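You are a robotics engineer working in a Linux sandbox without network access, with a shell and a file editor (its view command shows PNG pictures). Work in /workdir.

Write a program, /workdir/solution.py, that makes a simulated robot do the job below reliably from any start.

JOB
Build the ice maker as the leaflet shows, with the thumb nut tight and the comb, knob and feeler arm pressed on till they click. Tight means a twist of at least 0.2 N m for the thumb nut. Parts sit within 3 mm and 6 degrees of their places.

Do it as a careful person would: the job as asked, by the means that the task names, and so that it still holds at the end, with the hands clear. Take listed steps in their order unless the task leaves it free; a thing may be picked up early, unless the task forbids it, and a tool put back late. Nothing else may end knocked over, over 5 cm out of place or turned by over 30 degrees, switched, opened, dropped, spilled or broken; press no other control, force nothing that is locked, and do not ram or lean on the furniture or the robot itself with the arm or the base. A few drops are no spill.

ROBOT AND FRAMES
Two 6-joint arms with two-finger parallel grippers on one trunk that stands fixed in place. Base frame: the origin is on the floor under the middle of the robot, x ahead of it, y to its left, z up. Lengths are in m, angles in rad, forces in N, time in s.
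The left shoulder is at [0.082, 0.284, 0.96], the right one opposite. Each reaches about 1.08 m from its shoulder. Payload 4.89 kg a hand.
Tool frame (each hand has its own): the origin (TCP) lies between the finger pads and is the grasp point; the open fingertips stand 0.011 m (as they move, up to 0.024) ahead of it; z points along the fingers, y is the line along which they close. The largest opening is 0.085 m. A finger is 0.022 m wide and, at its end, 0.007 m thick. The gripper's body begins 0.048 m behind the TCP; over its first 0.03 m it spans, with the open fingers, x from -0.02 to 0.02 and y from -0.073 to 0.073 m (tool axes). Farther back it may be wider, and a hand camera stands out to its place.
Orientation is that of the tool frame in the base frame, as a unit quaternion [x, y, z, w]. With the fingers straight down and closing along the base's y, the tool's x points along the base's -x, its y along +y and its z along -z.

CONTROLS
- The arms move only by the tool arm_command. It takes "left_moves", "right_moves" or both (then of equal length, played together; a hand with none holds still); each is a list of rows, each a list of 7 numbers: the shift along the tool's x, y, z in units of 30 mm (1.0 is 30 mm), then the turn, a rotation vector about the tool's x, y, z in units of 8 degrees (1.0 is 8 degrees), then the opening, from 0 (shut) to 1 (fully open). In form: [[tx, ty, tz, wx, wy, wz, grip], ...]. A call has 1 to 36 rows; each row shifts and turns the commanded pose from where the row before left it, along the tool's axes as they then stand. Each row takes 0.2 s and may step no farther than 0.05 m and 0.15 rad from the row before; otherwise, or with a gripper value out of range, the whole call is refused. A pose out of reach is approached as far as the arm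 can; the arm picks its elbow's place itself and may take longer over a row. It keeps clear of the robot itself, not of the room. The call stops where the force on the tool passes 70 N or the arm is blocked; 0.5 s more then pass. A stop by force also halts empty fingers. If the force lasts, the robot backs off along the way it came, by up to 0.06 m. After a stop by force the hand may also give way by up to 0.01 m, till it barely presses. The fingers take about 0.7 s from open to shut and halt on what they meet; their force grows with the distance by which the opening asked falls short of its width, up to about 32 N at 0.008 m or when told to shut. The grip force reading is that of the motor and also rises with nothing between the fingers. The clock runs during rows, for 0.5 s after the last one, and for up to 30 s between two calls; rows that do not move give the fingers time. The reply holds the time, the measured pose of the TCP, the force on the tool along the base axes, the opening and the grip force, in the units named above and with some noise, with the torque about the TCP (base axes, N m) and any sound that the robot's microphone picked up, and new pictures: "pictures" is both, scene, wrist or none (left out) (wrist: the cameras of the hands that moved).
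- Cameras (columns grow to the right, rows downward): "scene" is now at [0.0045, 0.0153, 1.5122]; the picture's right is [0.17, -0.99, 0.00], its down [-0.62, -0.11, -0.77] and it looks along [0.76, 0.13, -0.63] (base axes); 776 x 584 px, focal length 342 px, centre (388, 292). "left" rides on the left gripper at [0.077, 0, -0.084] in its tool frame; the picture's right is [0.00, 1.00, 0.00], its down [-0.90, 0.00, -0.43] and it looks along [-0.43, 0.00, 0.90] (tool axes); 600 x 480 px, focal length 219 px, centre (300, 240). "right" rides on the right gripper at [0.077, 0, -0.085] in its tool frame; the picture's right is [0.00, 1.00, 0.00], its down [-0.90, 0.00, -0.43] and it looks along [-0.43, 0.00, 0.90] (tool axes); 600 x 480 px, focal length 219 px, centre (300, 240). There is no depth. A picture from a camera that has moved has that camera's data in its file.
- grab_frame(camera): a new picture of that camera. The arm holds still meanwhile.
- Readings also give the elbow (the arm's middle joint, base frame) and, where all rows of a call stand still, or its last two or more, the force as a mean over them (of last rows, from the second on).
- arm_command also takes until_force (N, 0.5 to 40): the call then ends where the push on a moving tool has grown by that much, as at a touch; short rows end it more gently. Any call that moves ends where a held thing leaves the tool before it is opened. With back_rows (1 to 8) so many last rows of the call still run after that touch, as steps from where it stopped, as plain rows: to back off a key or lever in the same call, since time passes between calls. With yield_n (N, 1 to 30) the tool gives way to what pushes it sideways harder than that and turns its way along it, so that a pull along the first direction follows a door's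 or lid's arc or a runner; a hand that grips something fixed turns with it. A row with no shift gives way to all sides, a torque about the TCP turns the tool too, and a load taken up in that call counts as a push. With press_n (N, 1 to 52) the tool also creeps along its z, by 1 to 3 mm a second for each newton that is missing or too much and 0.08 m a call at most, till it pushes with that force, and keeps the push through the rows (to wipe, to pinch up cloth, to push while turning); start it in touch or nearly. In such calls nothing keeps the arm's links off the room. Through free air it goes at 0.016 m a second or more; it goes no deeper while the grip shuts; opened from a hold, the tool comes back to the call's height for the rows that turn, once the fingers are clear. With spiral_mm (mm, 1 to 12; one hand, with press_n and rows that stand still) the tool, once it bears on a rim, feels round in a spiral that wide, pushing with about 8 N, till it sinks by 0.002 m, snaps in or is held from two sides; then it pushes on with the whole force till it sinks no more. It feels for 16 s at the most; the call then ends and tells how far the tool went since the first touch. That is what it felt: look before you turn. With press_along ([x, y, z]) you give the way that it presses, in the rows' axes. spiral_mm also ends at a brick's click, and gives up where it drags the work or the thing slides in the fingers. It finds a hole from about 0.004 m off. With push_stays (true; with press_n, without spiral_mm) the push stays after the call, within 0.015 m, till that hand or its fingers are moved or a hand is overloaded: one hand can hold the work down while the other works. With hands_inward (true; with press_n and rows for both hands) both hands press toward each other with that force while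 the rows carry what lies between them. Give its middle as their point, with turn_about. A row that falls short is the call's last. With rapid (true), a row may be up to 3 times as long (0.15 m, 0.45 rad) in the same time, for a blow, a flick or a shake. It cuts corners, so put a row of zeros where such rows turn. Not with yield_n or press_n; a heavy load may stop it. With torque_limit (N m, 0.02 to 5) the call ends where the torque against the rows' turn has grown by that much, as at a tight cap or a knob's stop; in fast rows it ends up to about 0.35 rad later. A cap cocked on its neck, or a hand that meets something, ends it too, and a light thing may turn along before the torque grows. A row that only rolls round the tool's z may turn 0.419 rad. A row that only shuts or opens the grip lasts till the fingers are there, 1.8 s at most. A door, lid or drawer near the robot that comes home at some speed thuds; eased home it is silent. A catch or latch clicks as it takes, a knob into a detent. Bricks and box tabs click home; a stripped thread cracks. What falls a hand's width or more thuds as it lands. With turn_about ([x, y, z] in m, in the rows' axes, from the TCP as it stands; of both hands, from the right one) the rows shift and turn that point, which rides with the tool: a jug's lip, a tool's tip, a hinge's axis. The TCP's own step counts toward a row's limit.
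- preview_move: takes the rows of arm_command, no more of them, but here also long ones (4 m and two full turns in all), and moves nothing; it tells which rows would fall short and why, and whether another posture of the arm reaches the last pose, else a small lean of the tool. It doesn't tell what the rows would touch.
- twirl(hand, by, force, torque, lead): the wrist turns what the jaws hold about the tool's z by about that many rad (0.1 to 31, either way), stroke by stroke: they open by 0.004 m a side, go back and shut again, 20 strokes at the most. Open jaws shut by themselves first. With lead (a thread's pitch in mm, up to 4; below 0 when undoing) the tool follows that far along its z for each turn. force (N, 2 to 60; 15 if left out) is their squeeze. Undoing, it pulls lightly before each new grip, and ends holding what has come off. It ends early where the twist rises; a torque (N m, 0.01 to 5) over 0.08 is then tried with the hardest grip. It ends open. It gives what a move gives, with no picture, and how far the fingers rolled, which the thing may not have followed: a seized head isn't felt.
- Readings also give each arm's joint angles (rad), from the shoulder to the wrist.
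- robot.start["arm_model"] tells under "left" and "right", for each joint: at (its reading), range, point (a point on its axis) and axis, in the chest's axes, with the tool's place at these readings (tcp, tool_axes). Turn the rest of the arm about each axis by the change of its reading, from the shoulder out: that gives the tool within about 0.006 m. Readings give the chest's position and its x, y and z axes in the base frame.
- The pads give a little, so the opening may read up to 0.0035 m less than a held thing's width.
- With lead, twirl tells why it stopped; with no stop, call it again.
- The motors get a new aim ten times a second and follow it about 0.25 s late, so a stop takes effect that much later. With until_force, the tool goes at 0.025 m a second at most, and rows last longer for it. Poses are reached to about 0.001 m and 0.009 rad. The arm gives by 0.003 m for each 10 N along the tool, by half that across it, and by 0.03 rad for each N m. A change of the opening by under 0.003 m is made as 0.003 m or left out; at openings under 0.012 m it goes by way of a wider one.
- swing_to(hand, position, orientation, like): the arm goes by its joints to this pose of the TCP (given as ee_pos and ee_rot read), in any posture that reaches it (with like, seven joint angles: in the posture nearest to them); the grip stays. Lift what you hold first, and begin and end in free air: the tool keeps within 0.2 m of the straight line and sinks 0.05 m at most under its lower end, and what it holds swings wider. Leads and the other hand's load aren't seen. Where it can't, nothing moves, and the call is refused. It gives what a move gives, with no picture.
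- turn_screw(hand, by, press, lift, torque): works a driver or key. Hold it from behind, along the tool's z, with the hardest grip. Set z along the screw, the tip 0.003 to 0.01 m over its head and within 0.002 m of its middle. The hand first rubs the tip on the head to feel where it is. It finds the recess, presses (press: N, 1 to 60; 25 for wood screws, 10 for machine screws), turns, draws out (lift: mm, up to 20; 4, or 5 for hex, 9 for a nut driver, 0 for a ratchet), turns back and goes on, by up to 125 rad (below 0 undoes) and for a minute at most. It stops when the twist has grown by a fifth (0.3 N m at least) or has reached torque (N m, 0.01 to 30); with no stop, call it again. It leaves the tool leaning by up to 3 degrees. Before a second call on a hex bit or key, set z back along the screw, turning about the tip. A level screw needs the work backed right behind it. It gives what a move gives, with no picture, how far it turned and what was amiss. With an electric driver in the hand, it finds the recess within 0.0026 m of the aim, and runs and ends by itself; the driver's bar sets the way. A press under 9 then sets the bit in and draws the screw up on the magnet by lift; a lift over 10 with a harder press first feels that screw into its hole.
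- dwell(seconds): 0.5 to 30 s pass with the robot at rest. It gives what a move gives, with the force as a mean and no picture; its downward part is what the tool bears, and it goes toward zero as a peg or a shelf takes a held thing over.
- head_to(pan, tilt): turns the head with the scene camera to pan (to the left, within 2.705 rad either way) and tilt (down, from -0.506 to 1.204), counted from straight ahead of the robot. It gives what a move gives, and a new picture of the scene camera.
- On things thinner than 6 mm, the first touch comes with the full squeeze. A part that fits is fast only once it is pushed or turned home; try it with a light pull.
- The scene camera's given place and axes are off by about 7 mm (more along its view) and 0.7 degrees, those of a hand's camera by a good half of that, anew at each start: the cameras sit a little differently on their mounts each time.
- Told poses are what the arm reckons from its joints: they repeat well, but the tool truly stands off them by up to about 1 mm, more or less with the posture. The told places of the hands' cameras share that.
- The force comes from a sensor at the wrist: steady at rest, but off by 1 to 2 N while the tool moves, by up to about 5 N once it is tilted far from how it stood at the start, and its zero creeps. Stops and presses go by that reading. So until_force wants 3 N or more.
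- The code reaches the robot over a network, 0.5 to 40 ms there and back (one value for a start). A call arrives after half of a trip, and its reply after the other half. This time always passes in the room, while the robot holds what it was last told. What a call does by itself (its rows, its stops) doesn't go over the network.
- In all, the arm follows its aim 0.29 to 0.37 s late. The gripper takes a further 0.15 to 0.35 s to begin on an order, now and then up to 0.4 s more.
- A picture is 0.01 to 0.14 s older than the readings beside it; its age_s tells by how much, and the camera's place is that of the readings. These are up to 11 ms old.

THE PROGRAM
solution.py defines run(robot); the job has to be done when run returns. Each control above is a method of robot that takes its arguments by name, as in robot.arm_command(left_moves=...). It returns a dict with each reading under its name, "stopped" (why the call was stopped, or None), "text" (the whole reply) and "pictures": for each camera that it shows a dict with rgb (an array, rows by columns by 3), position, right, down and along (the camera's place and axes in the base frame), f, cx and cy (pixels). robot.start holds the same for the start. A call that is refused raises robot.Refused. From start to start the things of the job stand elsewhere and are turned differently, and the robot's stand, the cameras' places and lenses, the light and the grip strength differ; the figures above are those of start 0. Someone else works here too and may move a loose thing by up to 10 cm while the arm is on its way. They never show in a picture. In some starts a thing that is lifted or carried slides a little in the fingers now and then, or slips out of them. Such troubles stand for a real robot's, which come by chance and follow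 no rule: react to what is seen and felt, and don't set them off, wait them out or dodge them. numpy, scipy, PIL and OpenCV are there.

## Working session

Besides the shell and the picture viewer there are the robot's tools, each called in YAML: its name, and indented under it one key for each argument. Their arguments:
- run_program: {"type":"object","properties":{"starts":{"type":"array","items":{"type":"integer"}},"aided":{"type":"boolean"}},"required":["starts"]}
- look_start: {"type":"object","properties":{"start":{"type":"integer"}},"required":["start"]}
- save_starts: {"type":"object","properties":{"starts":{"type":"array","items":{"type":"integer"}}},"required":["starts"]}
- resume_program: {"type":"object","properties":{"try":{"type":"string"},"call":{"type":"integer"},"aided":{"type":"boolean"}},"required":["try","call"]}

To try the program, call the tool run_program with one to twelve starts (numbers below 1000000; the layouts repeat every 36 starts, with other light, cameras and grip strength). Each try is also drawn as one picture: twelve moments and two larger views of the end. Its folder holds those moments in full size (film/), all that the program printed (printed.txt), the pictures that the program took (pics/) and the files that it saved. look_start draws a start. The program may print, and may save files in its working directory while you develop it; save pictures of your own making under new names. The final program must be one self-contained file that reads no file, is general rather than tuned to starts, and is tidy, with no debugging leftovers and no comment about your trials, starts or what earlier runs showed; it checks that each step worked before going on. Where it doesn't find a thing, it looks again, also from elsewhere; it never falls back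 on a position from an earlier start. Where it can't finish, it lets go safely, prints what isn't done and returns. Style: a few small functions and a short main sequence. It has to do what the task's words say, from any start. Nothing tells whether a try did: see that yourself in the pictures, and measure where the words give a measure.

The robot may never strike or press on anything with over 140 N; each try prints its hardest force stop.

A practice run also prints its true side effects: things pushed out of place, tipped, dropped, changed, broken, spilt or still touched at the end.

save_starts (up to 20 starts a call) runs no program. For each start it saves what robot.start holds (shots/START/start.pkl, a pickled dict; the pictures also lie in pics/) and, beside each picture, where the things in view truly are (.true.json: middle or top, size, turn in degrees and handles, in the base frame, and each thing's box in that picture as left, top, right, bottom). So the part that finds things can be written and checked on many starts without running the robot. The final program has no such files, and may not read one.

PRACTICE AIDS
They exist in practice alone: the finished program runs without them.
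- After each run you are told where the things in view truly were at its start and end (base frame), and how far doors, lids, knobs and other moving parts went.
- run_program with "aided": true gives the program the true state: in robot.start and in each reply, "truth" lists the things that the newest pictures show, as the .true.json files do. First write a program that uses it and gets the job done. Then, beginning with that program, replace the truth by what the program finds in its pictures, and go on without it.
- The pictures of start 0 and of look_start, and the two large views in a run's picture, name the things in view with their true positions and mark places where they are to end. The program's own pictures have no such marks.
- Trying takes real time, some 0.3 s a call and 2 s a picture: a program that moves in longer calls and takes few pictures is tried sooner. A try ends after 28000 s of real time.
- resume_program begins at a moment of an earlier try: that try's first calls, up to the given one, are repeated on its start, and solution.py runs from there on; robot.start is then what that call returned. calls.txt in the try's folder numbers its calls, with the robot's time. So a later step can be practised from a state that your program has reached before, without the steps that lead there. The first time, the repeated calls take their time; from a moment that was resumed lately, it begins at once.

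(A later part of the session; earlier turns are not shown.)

View /workdir/v/a.jpg

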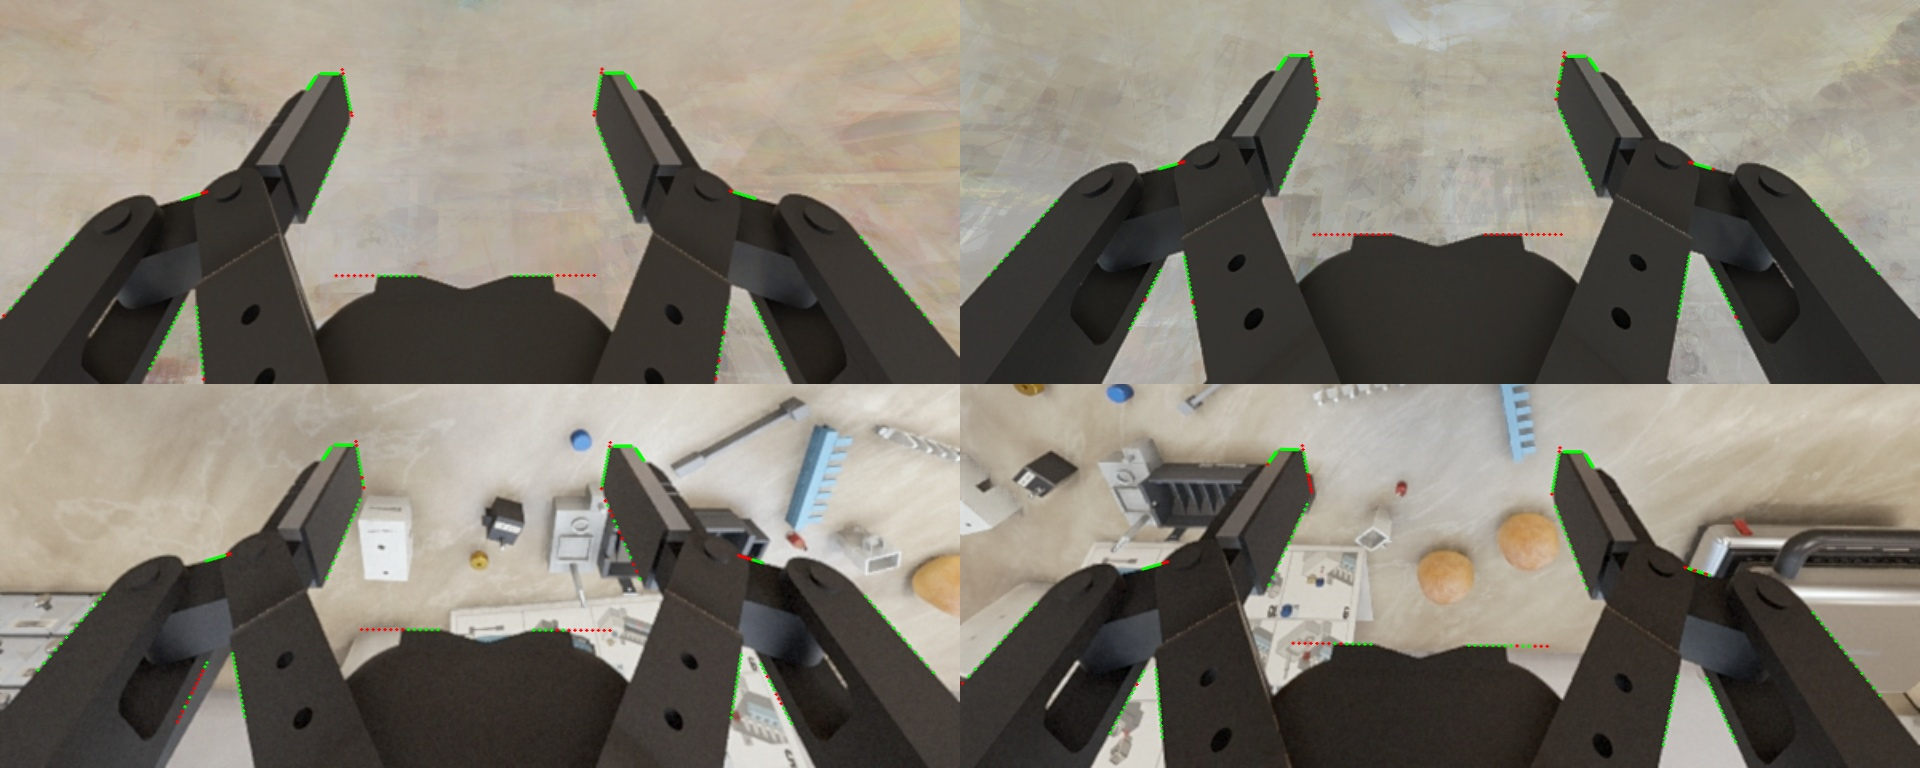

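```bash
cd /workdir && ls -la && cat lib.py && cat arm.py && cat vis.py
```

```text
total 200
drwxr-xr-x  9 agent agent  4096 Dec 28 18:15 .
drwxr-xr-x 22 root  root   4096 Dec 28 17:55 ..
drwxr-xr-x  2 agent agent  4096 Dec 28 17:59 __pycache__
-rw-r--r--  1 agent agent  2625 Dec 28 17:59 arm.py
-rw-r--r--  1 agent agent  2471 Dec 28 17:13 ba.py
drwxr-xr-x  2 agent agent  4096 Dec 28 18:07 data
-rw-r--r--  1 agent agent  2865 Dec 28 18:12 dims.pkl
-rw-r--r--  1 agent agent  8216 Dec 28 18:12 fitdims.py
-rw-r--r--  1 agent agent  4446 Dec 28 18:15 fitgrip.py
-rw-r--r--  1 agent agent  4080 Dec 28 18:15 grip.pkl
-rw-r--r--  1 agent agent 60273 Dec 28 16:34 layouts.pkl
-rw-r--r--  1 agent agent 30521 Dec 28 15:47 layouts.txt
-rw-r--r--  1 agent agent  3322 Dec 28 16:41 lib.py
drwxr-xr-x  2 agent agent  4096 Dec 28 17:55 pics
-rw-r--r--  1 agent agent   235 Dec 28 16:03 rect.py
drwxr-xr-x  8 agent agent  4096 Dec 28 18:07 runs
-rw-r--r--  1 agent agent  1335 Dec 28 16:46 sheet.py
drwxr-xr-x 38 agent agent  4096 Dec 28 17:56 shots
-rw-r--r--  1 agent agent  1061 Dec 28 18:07 solution.py
-rw-r--r--  1 agent agent  1776 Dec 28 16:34 stands.py
drwxr-xr-x  3 agent agent  4096 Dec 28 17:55 start0
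-rw-r--r--  1 agent agent  5662 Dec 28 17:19 tri.py
drwxr-xr-x  2 agent agent  4096 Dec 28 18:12 v
-rw-r--r--  1 agent agent  5829 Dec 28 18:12 vis.py
import numpy as np, cv2, pickle
from scipy.spatial.transform import Rotation as Rot
DOWN=np.diag([-1.,1.,-1.])
def Rz(a): return Rot.from_rotvec([0,0,a]).as_matrix()
def Ry(a): return Rot.from_rotvec([0,a,0]).as_matrix()
def Rx(a): return Rot.from_rotvec([a,0,0]).as_matrix()
D=np.radians
CAM=np.array([0.077,0,-0.0845]); ALONG=np.array([-0.431,0,0.902])
def ray(p,u,v):
    d=np.array(p['along'])+(u-p['cx'])/p['f']*np.array(p['right'])+(v-p['cy'])/p['f']*np.array(p['down'])
    return d
def hit(p,u,v,z):
    d=ray(p,u,v); o=np.array(p['position']); return o+d*(z-o[2])/d[2]
def proj(p,X):
    X=np.asarray(X)-p['position']; z=X@p['along']
    return np.stack([p['cx']+p['f']*(X@p['right'])/z,p['cy']+p['f']*(X@p['down'])/z],-1)
class Arm:
    def __init__(s,robot,side):
        s.robot=robot; s.side=side; s.update(robot.start); s.grip=min(1,s.width/0.085); s.sync()
    def update(s,r):
        s.r=r; s.pos=np.array(r[s.side+'_ee_pos']); s.R=Rot.from_quat(r[s.side+'_ee_rot']).as_matrix()
        s.width=r[s.side+'_width']; s.force=np.array(r[s.side+'_ft_force']); return r
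    def sync(s): s.cp=s.pos.copy(); s.cR=s.R.copy()
    def rows(s,way,step=0.04,turn=0.12):
        p,R=s.pos,s.R; out=[]
        for q,Q in way:
            q=np.asarray(q,float); Q=R if Q is None else Q
            w=Rot.from_matrix(R.T@Q).as_rotvec()
            n=int(max(1,np.ceil(np.linalg.norm(q-p)/step),np.ceil(np.linalg.norm(w)/turn)))
            for i in range(n):
                Ri=R@Rot.from_rotvec(w*i/n).as_matrix()
                out.append([*(Ri.T@(q-p)/n/0.03),*(w/n/D(8)),s.grip])
            p,R=q,Q
        return [[float(x) for x in r] for r in out]
    def cmd(s,rows,**k):
        return s.update(s.robot.arm_command(**{s.side+'_moves':rows},**k))
    def go(s,p,R=None,step=0.04,settle=0,**k):
        rows=s.rows([(p,R)],step)+[[0,0,0,0,0,0,s.grip]]*settle
        while len(rows)>36:
            r=s.cmd(rows[:36],**{a:b for a,b in k.items() if a!='pictures'}); rows=rows[36:]
            if r['stopped']: print('STOP',r['stopped']); return r
        r=s.cmd(rows,**k)
        if r['stopped']: print('STOP',r['stopped'])
        return r
    def setgrip(s,w):
        s.grip=float(np.clip(w/0.085,0,1)); return s.cmd([[0,0,0,0,0,0,s.grip]])
    def pic(s):
        r=s.robot.grab_frame(camera=s.side); p=r['pictures'][s.side]; p['tcp']=s.pos.copy(); p['R']=s.R.copy(); p['side']=s.side; p['width']=s.width; p['truth']=r.get('truth'); return p
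    def lookat(s,target,dist,R,off=0):
        a=R@Ry(off)@ALONG
        p=np.asarray(target)-a*dist-R@CAM
        s.go(p,R,settle=1); print('look',np.round(p,3),'err',np.round((s.pos-p)*1000,1),np.round(np.degrees(Rot.from_matrix(R.T@s.R).as_rotvec()),2),s.r[s.side+'_joint angles']); return s.pic()
def ik(side,p,R):
    """returns (spare reach, roll joint, wrist2)"""
    sg=1 if side=='right' else -1
    W=np.asarray(p)-0.242*R[:,2]-np.array([0.06,-0.42*sg,0.96])
    az=np.arctan2(W[1],W[0])-sg*np.arcsin(0.134/np.hypot(W[0],W[1]))
    n=np.array([-np.sin(az),np.cos(az),0]); rad=np.array([np.cos(az),np.sin(az),0])
    a=np.cross(R[:,2],n); a/=np.linalg.norm(a)
    C=W-0.1*a
    return 0.817-np.hypot(C@rad,C[2]), np.arctan2(a@R[:,1],-a@R[:,0]), np.arccos(n@R[:,2])
def lookpose(target,dist,R,off=0):
    return np.asarray(target)-R@Ry(off)@ALONG*dist-R@CAM
import numpy as np, cv2, pickle
from scipy.spatial.transform import Rotation as Rot
from lib import ik, DOWN, Rx,Ry,Rz,D,CAM,ALONG,lookpose
def split(R):
    ax=np.cross([0,0,-1.],R[:,2]); s=np.linalg.norm(ax); lean=ax*(np.arctan2(s,-R[2,2])/s if s>1e-9 else 1)
    Q=Rot.from_rotvec(-lean).as_matrix()@R@DOWN
    return np.r_[lean[:2],np.arctan2(Q[1,0],Q[0,0])]
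def join(a): return Rot.from_rotvec([a[0],a[1],0]).as_matrix()@Rz(a[2])@DOWN
class Arm:
    def __init__(s,robot,side):
        s.robot=robot; s.side=side; s.update(robot.start); s.grip=min(1,s.width/0.085) if s.r[side+'_grasp_force']<5 else 0
    def update(s,r):
        s.r=r; s.pos=np.array(r[s.side+'_ee_pos']); s.R=Rot.from_quat(r[s.side+'_ee_rot']).as_matrix()
        s.width=r[s.side+'_width']; s.force=np.array(r[s.side+'_ft_force']); s.torque=np.array(r[s.side+'_torque']); return r
    def rows(s,way,step=0.04,turn=0.13):
        p,R=s.pos,s.R; out=[]
        for q,Q in way:
            q=np.asarray(q,float); Q=R if Q is None else Q
            a,b=split(R),split(Q)
            n=int(max(1,np.ceil(np.linalg.norm(q-p)/step),np.ceil(np.linalg.norm(b-a)/turn)))
            for i in range(n):
                Ri,Rj=join(a+(b-a)*i/n),join(a+(b-a)*(i+1)/n)
                out.append([*(Ri.T@(q-p)/n/0.03),*(Rot.from_matrix(Ri.T@Rj).as_rotvec()/D(8)),s.grip])
            p,R=q,Q
        return [[float(x) for x in r] for r in out]
    def cmd(s,rows,**k):
        return s.update(s.robot.arm_command(**{s.side+'_moves':rows},**k))
    def go(s,p,R=None,step=0.04,settle=0,**k):
        rows=s.rows([(p,R)],step)+[[0,0,0,0,0,0,s.grip]]*settle
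        while len(rows)>36:
            r=s.cmd(rows[:36],**k); rows=rows[36:]
            if r['stopped']: print('STOP',r['stopped']); return r
        r=s.cmd(rows,**k)
        if r['stopped']: print('STOP',r['stopped'])
        return r
    def setgrip(s,w):
        s.grip=float(np.clip(w/0.085,0,1)); return s.cmd([[0,0,0,0,0,0,s.grip]])
    def pic(s):
        r=s.robot.grab_frame(camera=s.side); p=dict(r['pictures'][s.side]); p['tcp']=s.pos.copy(); p['R']=s.R.copy(); p['side']=s.side; p['width']=s.width; p['truth']=r.get('truth'); return p
    def show(s,t=''): print(t,s.r['time'],(s.pos*1e3).round(1),np.degrees(split(s.R)).round(2),'F',s.force,'T',s.torque,'w',s.width,s.r[s.side+'_grasp_force'],s.r['stopped'],s.r.get('sound'),s.r.get('sounds'))
def save(P,name='P'):
    for k in range(0,len(P),35): pickle.dump(P[k:k+35],open(f'{name}{k//35}.pkl','wb'))
def load(d,name='P'):
    import glob
    return sum([pickle.load(open(f,'rb')) for f in sorted(glob.glob(f'{d}/{name}[0-9].pkl'))],[])
import cv2
import numpy as np
from scipy.spatial.transform import Rotation

MM = 0.001

def pose(shift=(0, 0, 0), turn=(0, 0, 0)):
    T = np.eye(4)
    T[:3, :3] = Rotation.from_rotvec(turn).as_matrix()
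    T[:3, 3] = shift
    return T
def flat(x,y,z,yaw): return pose((x,y,z),(0,0,yaw))
inv=np.linalg.inv
def carry(T, X): return np.asarray(X) @ T[:3, :3].T + T[:3, 3]
def unit(v): return v / (np.linalg.norm(v, axis=-1, keepdims=True) + 1e-12)
def twist(T): return np.r_[T[:3, 3], Rotation.from_matrix(T[:3, :3]).as_rotvec()]
def yaw_of(T): return np.arctan2(T[1,0],T[0,0])

def oblong(x0,x1,y0,y1,z): return np.array([(x0,y0,z),(x1,y0,z),(x1,y1,z),(x0,y1,z)],float)
def circle(x,y,r,z,n=32):
    a=np.arange(n)*2*np.pi/n
    return np.c_[x+r*np.cos(a),y+r*np.sin(a),np.full(n,z)]
def box(x0,x1,y0,y1,z0,z1): return oblong(x0,x1,y0,y1,z0),oblong(x0,x1,y0,y1,z1)
def disc(x,y,r,z0,z1): return circle(x,y,r,z0),circle(x,y,r,z1)
def slab(x0,x1,outline): return tuple(np.array([(x,y,z) for y,z in outline],float) for x in (x0,x1))

class Shape:
    def __init__(self, solids, marks=(), gap=2.0, sample=True):
        planes, edges, self.first = [], [], []
        for low, high in solids:
            low, high = low*MM, high*MM
            low2, high2 = np.roll(low,-1,0), np.roll(high,-1,0)
            cap = unit(np.cross(low[1]-low[0], low[2]-low[1]))
            normals = np.vstack([unit(np.cross(low2-low, high-low)), cap, cap])
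            on = np.vstack([low, low[0], high[0]])
            normals *= np.sign(((on - (low+high).mean(0)/2)*normals).sum(1))[:,None]
            self.first.append(len(planes))
            planes += list(np.c_[normals,(normals*on).sum(1)])
            side = normals[:-2]
            for a,b,other in ((low,low2,normals[-2]),(high,high2,normals[-1]),(low,high,np.roll(side,1,0))):
                edges.append(np.stack([a,b,side,other+0*side],1))
        for m in marks:
            up=0*m+(0,0,1)
            edges.append(np.stack([m*MM,np.roll(m,-1,0)*MM,up,up],1))
        self.planes=np.array(planes); self.edges=edges=np.vstack(edges)
        self.corners=np.vstack([np.vstack(s) for s in solids])*MM
        if not sample: return
        count=np.maximum(1,np.round(np.linalg.norm(edges[:,1]-edges[:,0],axis=1)/(gap*MM))).astype(int)
        idx=np.repeat(np.arange(len(edges)),count); t=np.concatenate([(np.arange(n)+.5)/n for n in count])
        a,b,n1,n2=edges[idx].transpose(1,0,2)
        X=a+(b-a)*t[:,None]; e=0.4*MM
        corner=self.inside(X+e*(n1+n2))
        keep=(self.inside(X+e*(n1-n2))==corner)&(self.inside(X+e*(n2-n1))==corner)|(np.abs((n1*n2).sum(1))>0.85)
        self.idx,self.t=idx[keep],t[keep]
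        self.X,self.along,self.n1,self.n2=X[keep],unit(b-a)[keep],n1[keep],n2[keep]
        cos=(self.n1*self.n2).sum(1)
        self.smooth=(cos>0.85)&(cos<0.9999)
    def inside(self,X):
        return (np.maximum.reduceat(X@self.planes[:,:3].T-self.planes[:,3],self.first,1)<0).any(1)
    def hides(self,X,eye):
        over=X@self.planes[:,:3].T-self.planes[:,3]+0.15*MM
        rate=(eye-X)@self.planes[:,:3].T+1e-12
        t=-over/rate
        enter=np.maximum.reduceat(np.where(rate<0,t,0),self.first,1)
        leave=np.minimum.reduceat(np.where(rate>0,t,1),self.first,1)
        return (enter<leave).any(1)
    def seen(self,eye):
        ray=eye-self.X
        f1,f2=(ray*self.n1).sum(1)>0,(ray*self.n2).sum(1)>0
        k=np.flatnonzero(np.where(self.smooth,f1!=f2,f1|f2))
        return k[~self.hides(self.X[k],eye)]

A=np.radians(25.5)
MOUNT=pose((0.07685,-0.00014,-0.0846),(0,-A,0))@pose(turn=(0,0,np.pi/2))

class View:
    def __init__(self,pic,tcp,mount,width=0.085):
        self.rgb=pic['rgb'].astype(np.float32); self.f=pic['f']; self.centre=np.array([pic['cx'],pic['cy']])-0.5
        told=np.stack([pic['right'],pic['down'],pic['along']],1)
        self.tool=pose(tcp,Rotation.from_matrix(told@MOUNT[:3,:3].T).as_rotvec())
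        self.mount=mount; self.width=width
    @property
    def cam(self): return self.tool@self.mount
    def pixel(self,Xc): return self.centre+self.f*Xc[...,:2]/np.maximum(Xc[...,2:],0.01)
    def sample(self,uv,img=None):
        uv=uv.astype(np.float32)
        return cv2.remap(self.rgb if img is None else img,uv[...,0],uv[...,1],cv2.INTER_CUBIC,borderMode=cv2.BORDER_REPLICATE)

def hand_shape(width):
    h=width/2/MM; tip=11+13*np.sqrt(max(0,1-(width/0.085)**2))
    s=[box(-22,22,-80,80,-110,-46)]
    for g in (1,-1):
        s.append(slab(-12,12,[(g*(h-1),tip+1),(g*(h+9),tip+1),(g*(h+18),tip-38),(g*(h-1),tip-38)]))
        s.append(slab(-21,21,[(g*(h+3),tip-38),(g*(h+42),tip-42),(g*70,-50),(g*(5+h/2),-50)]))
    return Shape(s,sample=False)

def edge_points(view,shape,T,others=(),hand=True):
    """indices, pixels and pixel normals of the visible samples"""
    C=inv(view.cam)@T; eye=inv(C)[:3,3]
    k=shape.seen(eye)
    for s,S in list(others)+([(hand_shape(view.width),view.tool)] if hand else []):
        M=inv(S)@T
        k=k[~s.hides(carry(M,shape.X[k]),carry(M,eye))]
    Xc=carry(C,shape.X[k]); uv=view.pixel(Xc)
    t=view.pixel(Xc+1e-4*shape.along[k]@C[:3,:3].T)-uv
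    ok=(Xc[:,2]>0.02)&(np.abs(uv-view.centre)<view.centre-3).all(1)&(np.linalg.norm(t,axis=1)*Xc[:,2]/view.f>0.25e-4)
    return k[ok],uv[ok],unit(t[ok])@[[0,1],[-1,0]]

def find_edges(view,uv,n,reach):
    s=np.arange(-2*reach-2,2*reach+2.5)/2
    t=n@[[0,1],[-1,0]]
    line=uv[:,None]+s[None,:,None]*n[:,None]
    prof=sum(view.sample(line+d*t[:,None]) for d in (-1,0,1))/3
    g=np.linalg.norm(prof[:,2:]-prof[:,:-2],axis=2)/np.sqrt(3)
    a,b,c=g[:,:-2],g[:,1:-1],g[:,2:]
    s=s[2:-2]
    val=np.where((b>a)&(b>=c),np.sqrt(b)*np.exp(-(s/reach)**2),0)
    j=val.argmax(1); i=np.arange(len(uv)); a,b,c=a[i,j],b[i,j],c[i,j]
    off=s[j]+0.25*np.clip((a-c)/(a-2*b+c-1e-6),-1,1)
    return off,np.where(val[i,j]>0,b,0)
```

```bash
cd /workdir && cat fitdims.py && cat fitgrip.py && cat sheet.py && cat solution.py
```

```text
from vis import *
from arm import load,D
from sheet import tile,gam
import pickle,sys
np.set_printoptions(suppress=True,linewidth=200,precision=2)
class Pm(dict):
    def __call__(s,k,v): return s.setdefault(k,v)
def mold(p):
    xo,xi,yo,H,sw,sz,ch=p('xo',85.),p('xi',79.),p('yo',38.),p('H',45.5),p('sw',4.4),p('sz',33.),p('ch',1.8)
    S=[]
    for x0,x1 in ((-xo,-xi),(xi,xo)):
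        S+=[box(x0,x1,-yo,yo,0,sz)]+[slab(x0,x1,[(g*yo,sz),(g*yo,H),(g*(sw+ch),H),(g*sw,H-ch),(g*sw,sz)]) for g in (1,-1)]
    S+=[box(-xi,xi,-yo,p('fw',-34.),0,p('fh',35.4)),box(-xi,xi,p('bw',33.),yo,0,H)]
    sx,sl,sy,sh=p('sx',-102.),p('sl',15.3),p('sy',19.3),p('sh',35.3)
    S+=[box(sx-sl,sx+sl,-sy,sy,0,sh)]
    ph=p('ph',24.5)
    S+=[box(p('px0',86.),p('px1',146.5),-p('py',55.),p('py',55.),0,ph),box(p('bx0',85.5),p('bx1',107.),p('by0',-77.7),p('by1',-56.),0,p('bh',24.5))]
    fx,fy,fl,fw,fh=p('fx',118.7),p('fy',4.3),p('fl',20.4),p('fwid',22.7),p('frh',30.6)
    S+=[box(fx-fl,fx+fl,fy-fw,fy+fw,ph,fh),disc(p('rx',116.),p('ry',-36.),p('rr',11.3),ph,p('rh',30.7))]
    tx,ty,th=p('tx',116.3),p('ty',37.8),p('th',62.5)
    S+=[disc(tx,ty,p('tr',4.),ph,th),disc(tx,ty,p('tr2',2.6),th,p('th2',82.))]
    gx,gy,g=p('gx',96.),p('gy',-66.8),p('g',3.)
    S+=[box(gx-g,gx+g,gy-g,gy+g,ph,p('gh',36.5))]
    for c in (-1,1): S+=[box(c*p('tabx',55.)-p('tabw',8.),c*p('tabx',55.)+p('tabw',8.),yo,p('taby',41.),p('tabz',35.),p('tabh',65.))]
    si=p('si',3.); fi=p('fi',2.)
    M=[oblong(sx-sl+si,sx+sl-si,-sy+si,sy-si,sh),oblong(fx-fl+fi,fx+fl-fi,fy-fw+fi,fy+fw-fi,fh),circle(p('rx',0),p('ry',0),p('ri',8.5),p('rh',0))]
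    return S,M
def cup(p):
    a,b,H,z=p('a',15.),p('b',19.),p('H',46.),p('z',15.5); w=p('w',2.2); sy=p('sy',8.); sx=p('sx',29.); s0=p('s0',27.); s1=p('s1',37.); sw=p('sw',2.)
    S=[box(-a,a,-b,b,z,H),box(-p('fa',11.),p('fa',0),-p('fb',15.),p('fb',0),0,z),box(a,sx,-sy,sy,s0,s0+sw),box(a,sx,-sy,-sy+sw,s0+sw,s1),box(a,sx,sy-sw,sy,s0+sw,s1)]
    return S,[oblong(-a+w,a-w,-b+w,b-w,H)]
def rake(p):
    L,w,h,e=p('L',78.),p('w',6.),p('h',8.),p('e',3.6); eh=p('eh',7.5)
    S=[box(-L,L,-w,w,0,h),box(p('x0',-85.),-L,-e,e,p('ez',0.5),eh),box(L,p('x1',85.5),-e,e,p('ez',0),eh),box(p('x1',0),p('x2',98.),-p('be',3.),p('be',0),p('bz',0.5),p('bh',6.5))]
    t=p('t',2.); H=p('H',31.)
    for i in range(8):
        x=(i-3.5)*p('pitch',20.); S.append(slab(x-t,x+t,[(-p('w0',5.),h),(p('w0',0),h),(p('w1',5.),p('z1',20.)),(p('w2',2.),H),(-p('w2',0),H),(-p('w1',0),p('z1',0))]))
    return S,[]
def comb(p):
    L,w,H,g,gz=p('L',75.),p('w',6.),p('H',17.),p('g',2.6),p('gz',8.)
    S=[box(-L,L,-w,w,gz,H),box(-L,L,-w,-g,0,gz),box(-L,L,g,w,0,gz)]
    for i in range(7):
        x=(i-3)*p('pitch',20.); S.append(box(x-p('t',4.5),x+p('t',0),w,p('y1',24.),p('z0',14.),p('z1',16.5)))
    return S,[]
def feeler(p):
    a=p('a',8.)
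    return [box(-a,a,-a,a,0,p('H',18.)),box(p('x1',-103.),-a,-p('w',3.5),p('w',0),p('z0',1.),p('z1',11.)),box(p('x0',-139.),p('x1',0),-p('pw',7.5),p('pw',0),p('pz',0.5),p('ph',12.))],[]
def module(p):
    a,b,H=p('a',18.),p('b',20.),p('H',36.); sx,sy=p('sx',0.),p('sy',-12.); fy=p('fy',-4.); fw=p('fw',8.); fi=p('fi',4.); f0,f1,f2=p('f0',8.),p('f1',17.),p('f2',24.); fx=p('fx',-27.)
    S=[box(-a,a,-b,b,0,H),disc(sx,sy,p('cr',4.),H,p('ch',39.5)),disc(sx,sy,p('sr',3.),p('ch',0),p('sh',51.)),box(fx,-a,fy-fw,fy+fw,f1,f2),box(fx,-a,fy-fw,fy-fi,f0,f1),box(fx,-a,fy+fi,fy+fw,f0,f1)]
    return S,[oblong(-p('lx',15.),p('lx',0),p('l0',4.),p('l1',13.),H)]
def cover(p):
    a,b,H=p('a',27.),p('b',52.),p('H',40.)
    return [box(-a,a,-b,b,0,H)],[circle(p('x1',0.),p('y1',37.8),p('r1',3.3),H),circle(p('x2',3.),p('y2',-8.),p('r2',4.3),H)]
def nut(p): return [disc(0,0,p('r',12.2),p('z',6.),p('H',17.)),disc(0,0,p('r2',6.),0,p('z',0))],[circle(0,0,p('hole',2.8),p('H',0))]
def knob(p): return [disc(0,0,p('r',11.),0,p('H',15.))],[]
def thermo(p):
    H=p('H',16.); x=p('x',3.6); t=0.4; w=p('w',3.)
    return [disc(0,0,p('r',8.),p('z',2.),H),disc(0,0,p('r2',7.6),0,p('z',0))]+[box(c*x-t,c*x+t,-w,w,H,p('H2',23.5)) for c in (1,-1)],[]
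CAL={'left':([2.96,-3.6,0.03],[-0.079,-0.12,0.17]),'right':([-0.5,1.58,-2.64],[0.136,0.505,-0.34])}
def overlay(v,shape,T,half=None,size=500,others=(),hand=True):
    k,uv,n=edge_points(v,shape,T,others,hand)
    if len(k)==0: return np.zeros((size,size,3),np.uint8)
    c=(uv.min(0)+uv.max(0))/2; h=half or np.ptp(uv,axis=0).max()/2+8; s=size/2/h
    im=gam(cv2.warpAffine(v.rgb.astype(np.uint8)[...,::-1],np.array([[s,0,size/2-s*c[0]],[0,s,size/2-s*c[1]]]),(size,size),flags=cv2.INTER_CUBIC))
    off,g=find_edges(v,uv,n,1.5)
    for q,o,gg in zip((uv-c)*s+size/2,off,g): cv2.circle(im,tuple((q*16).round().astype(int).tolist()),16,(0,255,0) if abs(o)<.6 and gg>3 else (0,0,255),-1,cv2.LINE_AA,4)
    return im[::-1,::-1].copy()
def solve(items,mounts,freecam,reaches=(5,4,3,3,2,2,1.5,1.5,1.5,1.5)):
    """items: list of dict(fn,p,T(4 vec x y z yaw),views). z offset shared per side"""
    for it,reach in enumerate(reaches):
        keys=[]
        for o in items:
            keys+=[(o['q'],k,0.01,30) for k in ('x','y','yaw')]+[(o['p'],k,0.01,0.02 if it<2 else 1.5) for k in o['p'] if k not in o.get('fix',())]
        for side in freecam: keys+=[(mounts[side],k,0.01,3) for k in range(7)]
        keys=list({(id(k[0]),k[1]):k for k in keys}.values())
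        def place(o):
            q=o['q']; return flat(q['x']*MM,q['y']*MM,.885+mounts[o['side']][6]*MM,D(q['yaw']))
        def setm(o):
            m=mounts[o['side']]; M=MOUNT@pose([m[i]*MM for i in range(3)],[D(m[i]) for i in (3,4,5)])
            for v in o['views']: v.mount=M
        obs=[]
        for o in items:
            setm(o); sh=Shape(*o['fn'](o['p']),gap=1.5); o['shape']=sh; o['T']=place(o); L=[]
            for v in o['views']:
                k,uv,n=edge_points(v,sh,o['T'])
                if len(k)==0: continue
                off,g=find_edges(v,uv,n,reach)
                L.append((v,sh.idx[k],sh.t[k],uv+off[:,None]*n,n,np.sqrt(g**2/(g**2+64)/(1+(off/(reach/4))**2))))
            obs.append(L)
        def res1(o,L):
            setm(o); E=Shape(*o['fn'](o['p']),sample=False).edges; T=place(o)
            return np.concatenate([((v.pixel(carry(inv(v.cam)@T,E[i,0]+(E[i,1]-E[i,0])*t[:,None]))-uv)*n).sum(1)*w for v,i,t,uv,n,w in L])
        r0=[res1(o,L) for o,L in zip(items,obs)]; J=[]
        for d,k,e,_ in keys:
            d[k]+=e; J.append(np.concatenate([(res1(o,L)-r)/e if (d is o['p'] or d is o['q'] or d is mounts[o['side']]) else 0*r for o,L,r in zip(items,obs,r0)])); d[k]-=e
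        J=np.array(J).T; r=np.concatenate(r0); H=J.T@J+np.diag([1/s**2 for *_,s in keys])
        dx=-np.linalg.solve(H,J.T@r)
        for (d,k,_,_),x in zip(keys,dx): d[k]+=float(x)
    print('rms',r.std())
if __name__=='__main__':
    P=load('data'); TH=pickle.load(open('layouts.pkl','rb'))[0]['things']
    mounts={s:dict(enumerate(t+r+[0.])) for s,(t,r) in CAL.items()}
    items=[]
    for name,fn,o in [('mold',mold,(-13.3,10.6)),('fill cup',cup,(-7,0)),('ejector rake',rake,(-6.5,0)),('stripper comb',comb,(0,-9)),('feeler arm',feeler,(66,0)),('mold thermostat',thermo,(0,0)),('drive module',module,(4.5,0)),('head cover',cover,(0,0)),('thumb nut',nut,(0,0)),('size knob',knob,(0,0))]:
        t=TH.get(name,dict(centre=[.774,.1205],yaw=-90)); c=carry(flat(*np.array(t['centre'][:2])*1e3,0,D(t['yaw'])),[*o,0])
        Q=[p for p in P if p['name']==name or name=='mold' and p['name'].startswith('mold_')]
        pm=Pm(); fn(pm)
        items.append(dict(name=name,fn=fn,p=pm,q=dict(x=c[0],y=c[1],yaw=t['yaw']),side=Q[0]['side'],views=[View(p,p['tcp'],MOUNT) for p in Q],c0=c))
    items[7]['fix']=['H']
    solve(items,mounts,['left','right'])
    print({s:np.array(list(m.values())) for s,m in mounts.items()})
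    for o in items:
        print(o['name'],{k:round(v,1) for k,v in o['q'].items()},o['c0'][:2],' '.join('%s=%.1f'%kv for kv in o['p'].items()))
        cv2.imwrite('v/f_%s.jpg'%o['fn'].__name__,tile([overlay(v,o['shape'],o['T'],size=900 if o['name']=='mold' else 500) for v in (o['views'][::8] if o['name']=='mold' else o['views'][1:7])],2 if o['name']=='mold' else 3))
    pickle.dump(({o['fn'].__name__:(dict(o['p']),o['q']) for o in items},mounts),open('dims.pkl','wb'))
from vis import *
from arm import load,D
from sheet import tile,gam
import pickle,sys,glob
np.set_printoptions(suppress=True,linewidth=200,precision=2)
def M(m): return MOUNT@pose(np.array(m[:3])*MM,D(m[3:6]))
def points(L,n=14):
    t=((np.arange(n)+.5)/n)[None,:,None]
    X=(L[:,None,0]*(1-t)+L[:,None,1]*t).reshape(-1,3)*MM; d=np.repeat(unit(L[:,1]-L[:,0]),n,0)
    return np.vstack([X,X*[1,-1,1]]),np.vstack([d,-d*[1,-1,1]])
def projn(v,X,d,mount):
    C=inv(mount); uv=v.pixel(carry(C,X)); t=unit(v.pixel(carry(C,X+1e-4*d))-uv); return uv,t@[[0,-1],[1,0]]
def coarse(v,X,d):
    g=cv2.GaussianBlur(np.log(v.rgb.mean(2)+20),(0,0),2.0); gx,gy=cv2.Sobel(g,-1,1,0),cv2.Sobel(g,-1,0,1)
    nrm=np.hypot(gx,gy)+0.4; gx/=nrm; gy/=nrm
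    uv,n=projn(v,X,d,MOUNT); Xc=carry(inv(MOUNT),X)
    s=np.arange(-10,10.1,1.)*MM; G=np.stack(np.meshgrid(s,s,s),-1).reshape(-1,3)
    uv=v.pixel(Xc[None]-G[:,None]); sc=(v.sample(uv,gx)*n[:,0]+v.sample(uv,gy)*n[:,1]).mean(1)
    return np.r_[G[sc.argmax()]/MM,0,0,0],sc.max()
def signed(v,uv,n,reach):
    off,g=find_edges(v,uv,n,reach); q=uv+off[:,None]*n
    a,b=v.sample((q+1.5*n)[None])[0].mean(1),v.sample((q-1.5*n)[None])[0].mean(1)
    inside=(np.abs(uv-v.centre)<v.centre-3).all(1)
    return off,g*(a>b+15)*inside
if __name__=='__main__':
    P=load('data'); dims,mounts=pickle.load(open('dims.pkl','rb'))
    anchors={'left':np.array([2.93,-3.9,0.1,-0.12,-0.09,0.14]),'right':np.array([-0.2,1.72,-2.35,0.17,0.42,-0.3])}
    v0=View(P[57],P[57]['tcp'],M(anchors['left']))
    def back(u,v,x):
        d=v0.mount[:3,:3]@np.r_[(np.array([(u+.5)/3-.5,(v+.5)/3-.5+180])-v0.centre)/v0.f,1]; o=v0.mount[:3,3]; return (o+d*(x*MM-o[0])/d[0])/MM
    # walking so that the bright side is on a fixed hand
    segs=[((1186,584,-11),(1122,415,-11)),((1117,380,-11),(1129,322,11)),((1134,317,11),(1169,317,11)),((1174,321,11),(1192,346,11)),
          ((1392,546,13),(1450,562,13)),((1610,610,13.5),(1760,785,13.5)),((1472,882,-13.5),(1414,752,-13.5)),((1368,735,19.5),(1345,880,19.5)),((965,698,-17),(1030,698,-17))]
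    L=np.array([[back(*a),back(*b)] for a,b in segs]); print(L.reshape(-1,6))
    V=[]
    for s in range(36):
        d=pickle.load(open(f'shots/{s}/start.pkl','rb'))
        for side in ['left','right']:
            if s==0:
                Q=[p for p in P if p['side']==side]; p=dict(Q[0]); p['rgb']=np.percentile(np.stack([q['rgb'] for q in Q[-20:]]),60,axis=0)
            else: p=d['pictures'][side]
            V.append(View(p,[0,0,0],MOUNT))
    X,dd=points(L); ms=[]
    for v in V:
        m,sc=coarse(v,X,dd); ms.append(m); print(m[:3],round(float(sc),2),end=' ')
    ms=np.array(ms); ms[0]=anchors['left']; ms[1]=anchors['right']; L0=L.copy()
    for it,reach in enumerate([6,5,4,3,3,2,2,2,1.5,1.5,1.5]):
        nL=L.size; N=nL+6*len(V); H=np.zeros((N,N)); b=np.zeros(N); rms=[]
        for i,v in enumerate(V):
            uv,n=projn(v,*points(L),M(ms[i])); off,g=signed(v,uv,n,reach); tgt=uv+off[:,None]*n; w=np.sqrt(g**2/(g**2+200)/(1+(off/(reach/4))**2))/0.5
            def res(L,m): return ((v.pixel(carry(inv(M(m)),points(L)[0]))-tgt)*n).sum(1)*w
            r=res(L,ms[i]); J=[(res(L+1e-3*e.reshape(L.shape),ms[i])-r)/1e-3 for e in np.eye(nL)]+[(res(L,ms[i]+1e-3*e)-r)/1e-3 for e in np.eye(6)]
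            J=np.array(J).T; k=np.r_[:nL,nL+6*i:nL+6*i+6]; H[np.ix_(k,k)]+=J.T@J; b[k]+=J.T@r
            k=k[nL:]; sg=np.array([3,3,3,.3,.3,.3]) if i>1 else np.array([.1,.1,.1,.03,.03,.03])*(1+2*i); mu=0 if i>1 else anchors[['left','right'][i]]
            H[k,k]+=1/sg**2; b[k]+=(ms[i]-mu)/sg**2; rms.append(np.median(abs(off[g>0])))
        sg=np.full(L.shape,10.); sg[:4,:,0]=0.1
        H[range(nL),range(nL)]+=1/sg.ravel()**2+(1 if it>1 else 1e4); b[:nL]+=(L-L0).ravel()/sg.ravel()**2
        dx=-np.linalg.solve(H,b); L+=dx[:nL].reshape(L.shape); ms+=dx[nL:].reshape(-1,6)
        print(reach,np.mean(rms),np.max(rms))
    print(L.reshape(-1,6)); print(ms[:6],ms.mean(0),ms.std(0),abs(ms).max(0))
    pickle.dump((L,ms),open('grip.pkl','wb'))
    ims=[]
    for i in [0,1,5,8]:
        im=cv2.resize(gam(V[i].rgb[240:,:,::-1].astype(np.uint8)),None,fx=1.6,fy=1.6); uv,n=projn(V[i],*points(L),M(ms[i])); off,g=signed(V[i],uv,n,1.5)
        for q,o,gg in zip((uv-[0,240]+.5)*1.6-.5,off,g): cv2.circle(im,tuple((q*16).round().astype(int).tolist()),16,(0,255,0) if abs(o)<.3 and gg>3 else (0,0,255),-1,cv2.LINE_AA,4)
        ims.append(im)
    cv2.imwrite('v/a.jpg',tile(ims,2))
from lib import *
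import sys
def crop(p,t,half,size=500):
    uv=proj(p,t); d=(np.array(t)-p['position'])@p['along']; h=half*p['f']/d; k=size/2/h
    M=np.array([[k,0,size/2-k*uv[0]],[0,k,size/2-k*uv[1]]])
    return cv2.warpAffine(p['rgb'][...,::-1],M,(size,size),flags=cv2.INTER_CUBIC)[::-1,::-1].copy()
def tile(ims,n):
    ims=list(ims)
    while len(ims)%n: ims.append(0*ims[0])
    return np.vstack([np.hstack(ims[i:i+n]) for i in range(0,len(ims),n)])
def gam(im,g=0.7): return (255*(im/255.)**g).astype(np.uint8)
if __name__=='__main__':
    P=pickle.load(open('runs/005_start0/P.pkl','rb'))
    T={n:t['centre'] for n,t in pickle.load(open('layouts.pkl','rb'))[0]['things'].items()}
    T.update(dict([('mold_end',[0.785,0.22,0.915]),('mold_mid',[0.785,0.13,0.915]),('mold_head',[0.77,0.02,0.92])]))
    H={'mold_end':.055,'mold_mid':.11,'mold_head':.08,'fill cup':.045,'feeler arm':.09,'ejector rake':.11,'stripper comb':.09,'mold thermostat':.02,'thumb nut':.022,'size knob':.022,'drive module':.045,'head cover':.075}
    for n in T:
        ims=[]
        for i,p in enumerate(P):
            if p['name']==n:
                im=gam(crop(p,T[n],H[n])); cv2.putText(im,str(i),(5,25),0,0.8,(0,255,255),2); ims.append(im)
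        cv2.imwrite('v/%s.jpg'%n.replace(' ','_'),tile(ims,4 if len(ims)>6 else 3)); print(n,len(ims))
import sys; sys.path.insert(0,'/workdir')
from arm import *
np.set_printoptions(suppress=True,linewidth=200)
def run(robot):
    a=Arm(robot,'left')
    def sh(t): print(t,a.r['time'],(a.pos*1e3).round(1),np.degrees(split(a.R)).round(1),a.r['left_joint angles'])
    a.go([0.7,0.2,1.0],DOWN); sh('moved')
    for ax in range(3):
        for i in range(9):
            r=[0,0,0,0,0,0,1]; r[ax]=0.01; a.cmd([r]); sh(f'ax{ax} .3')
    for i in range(6):
        a.cmd([[0,0,0,0,0,0.025,1]]); sh('roll .2')
    for i in range(6):
        a.cmd([[0.05,0,0,0,0,0,1]]); sh('x 1.5')
    for i in range(6):
        a.cmd([[0,0,0.1,0,0,0,1]]); sh('z 3')
    for i in range(6):
        a.cmd([[0,0,(-1)**(i+1)*0.1,0,0,0,1]]*3); sh('z 9')
    for i in range(4):
        a.cmd([[0,0,-0.1,0,0,0,1]]*3+[[0,0,0.1,0,0,0,1]]*3); sh('z updown')
    for i in range(4):
        a.cmd([[0,0,0,0,0,0,1]]*3); sh('zero')
    for i in range(4):
        a.cmd([[0,0,0.03,0,0,0,1]]*3,until_force=5); sh('uf 2.7')
    for i in range(4):
        a.cmd([[0,0,0.0,0,0,0,.5+.1*i]]); sh('grip')
```

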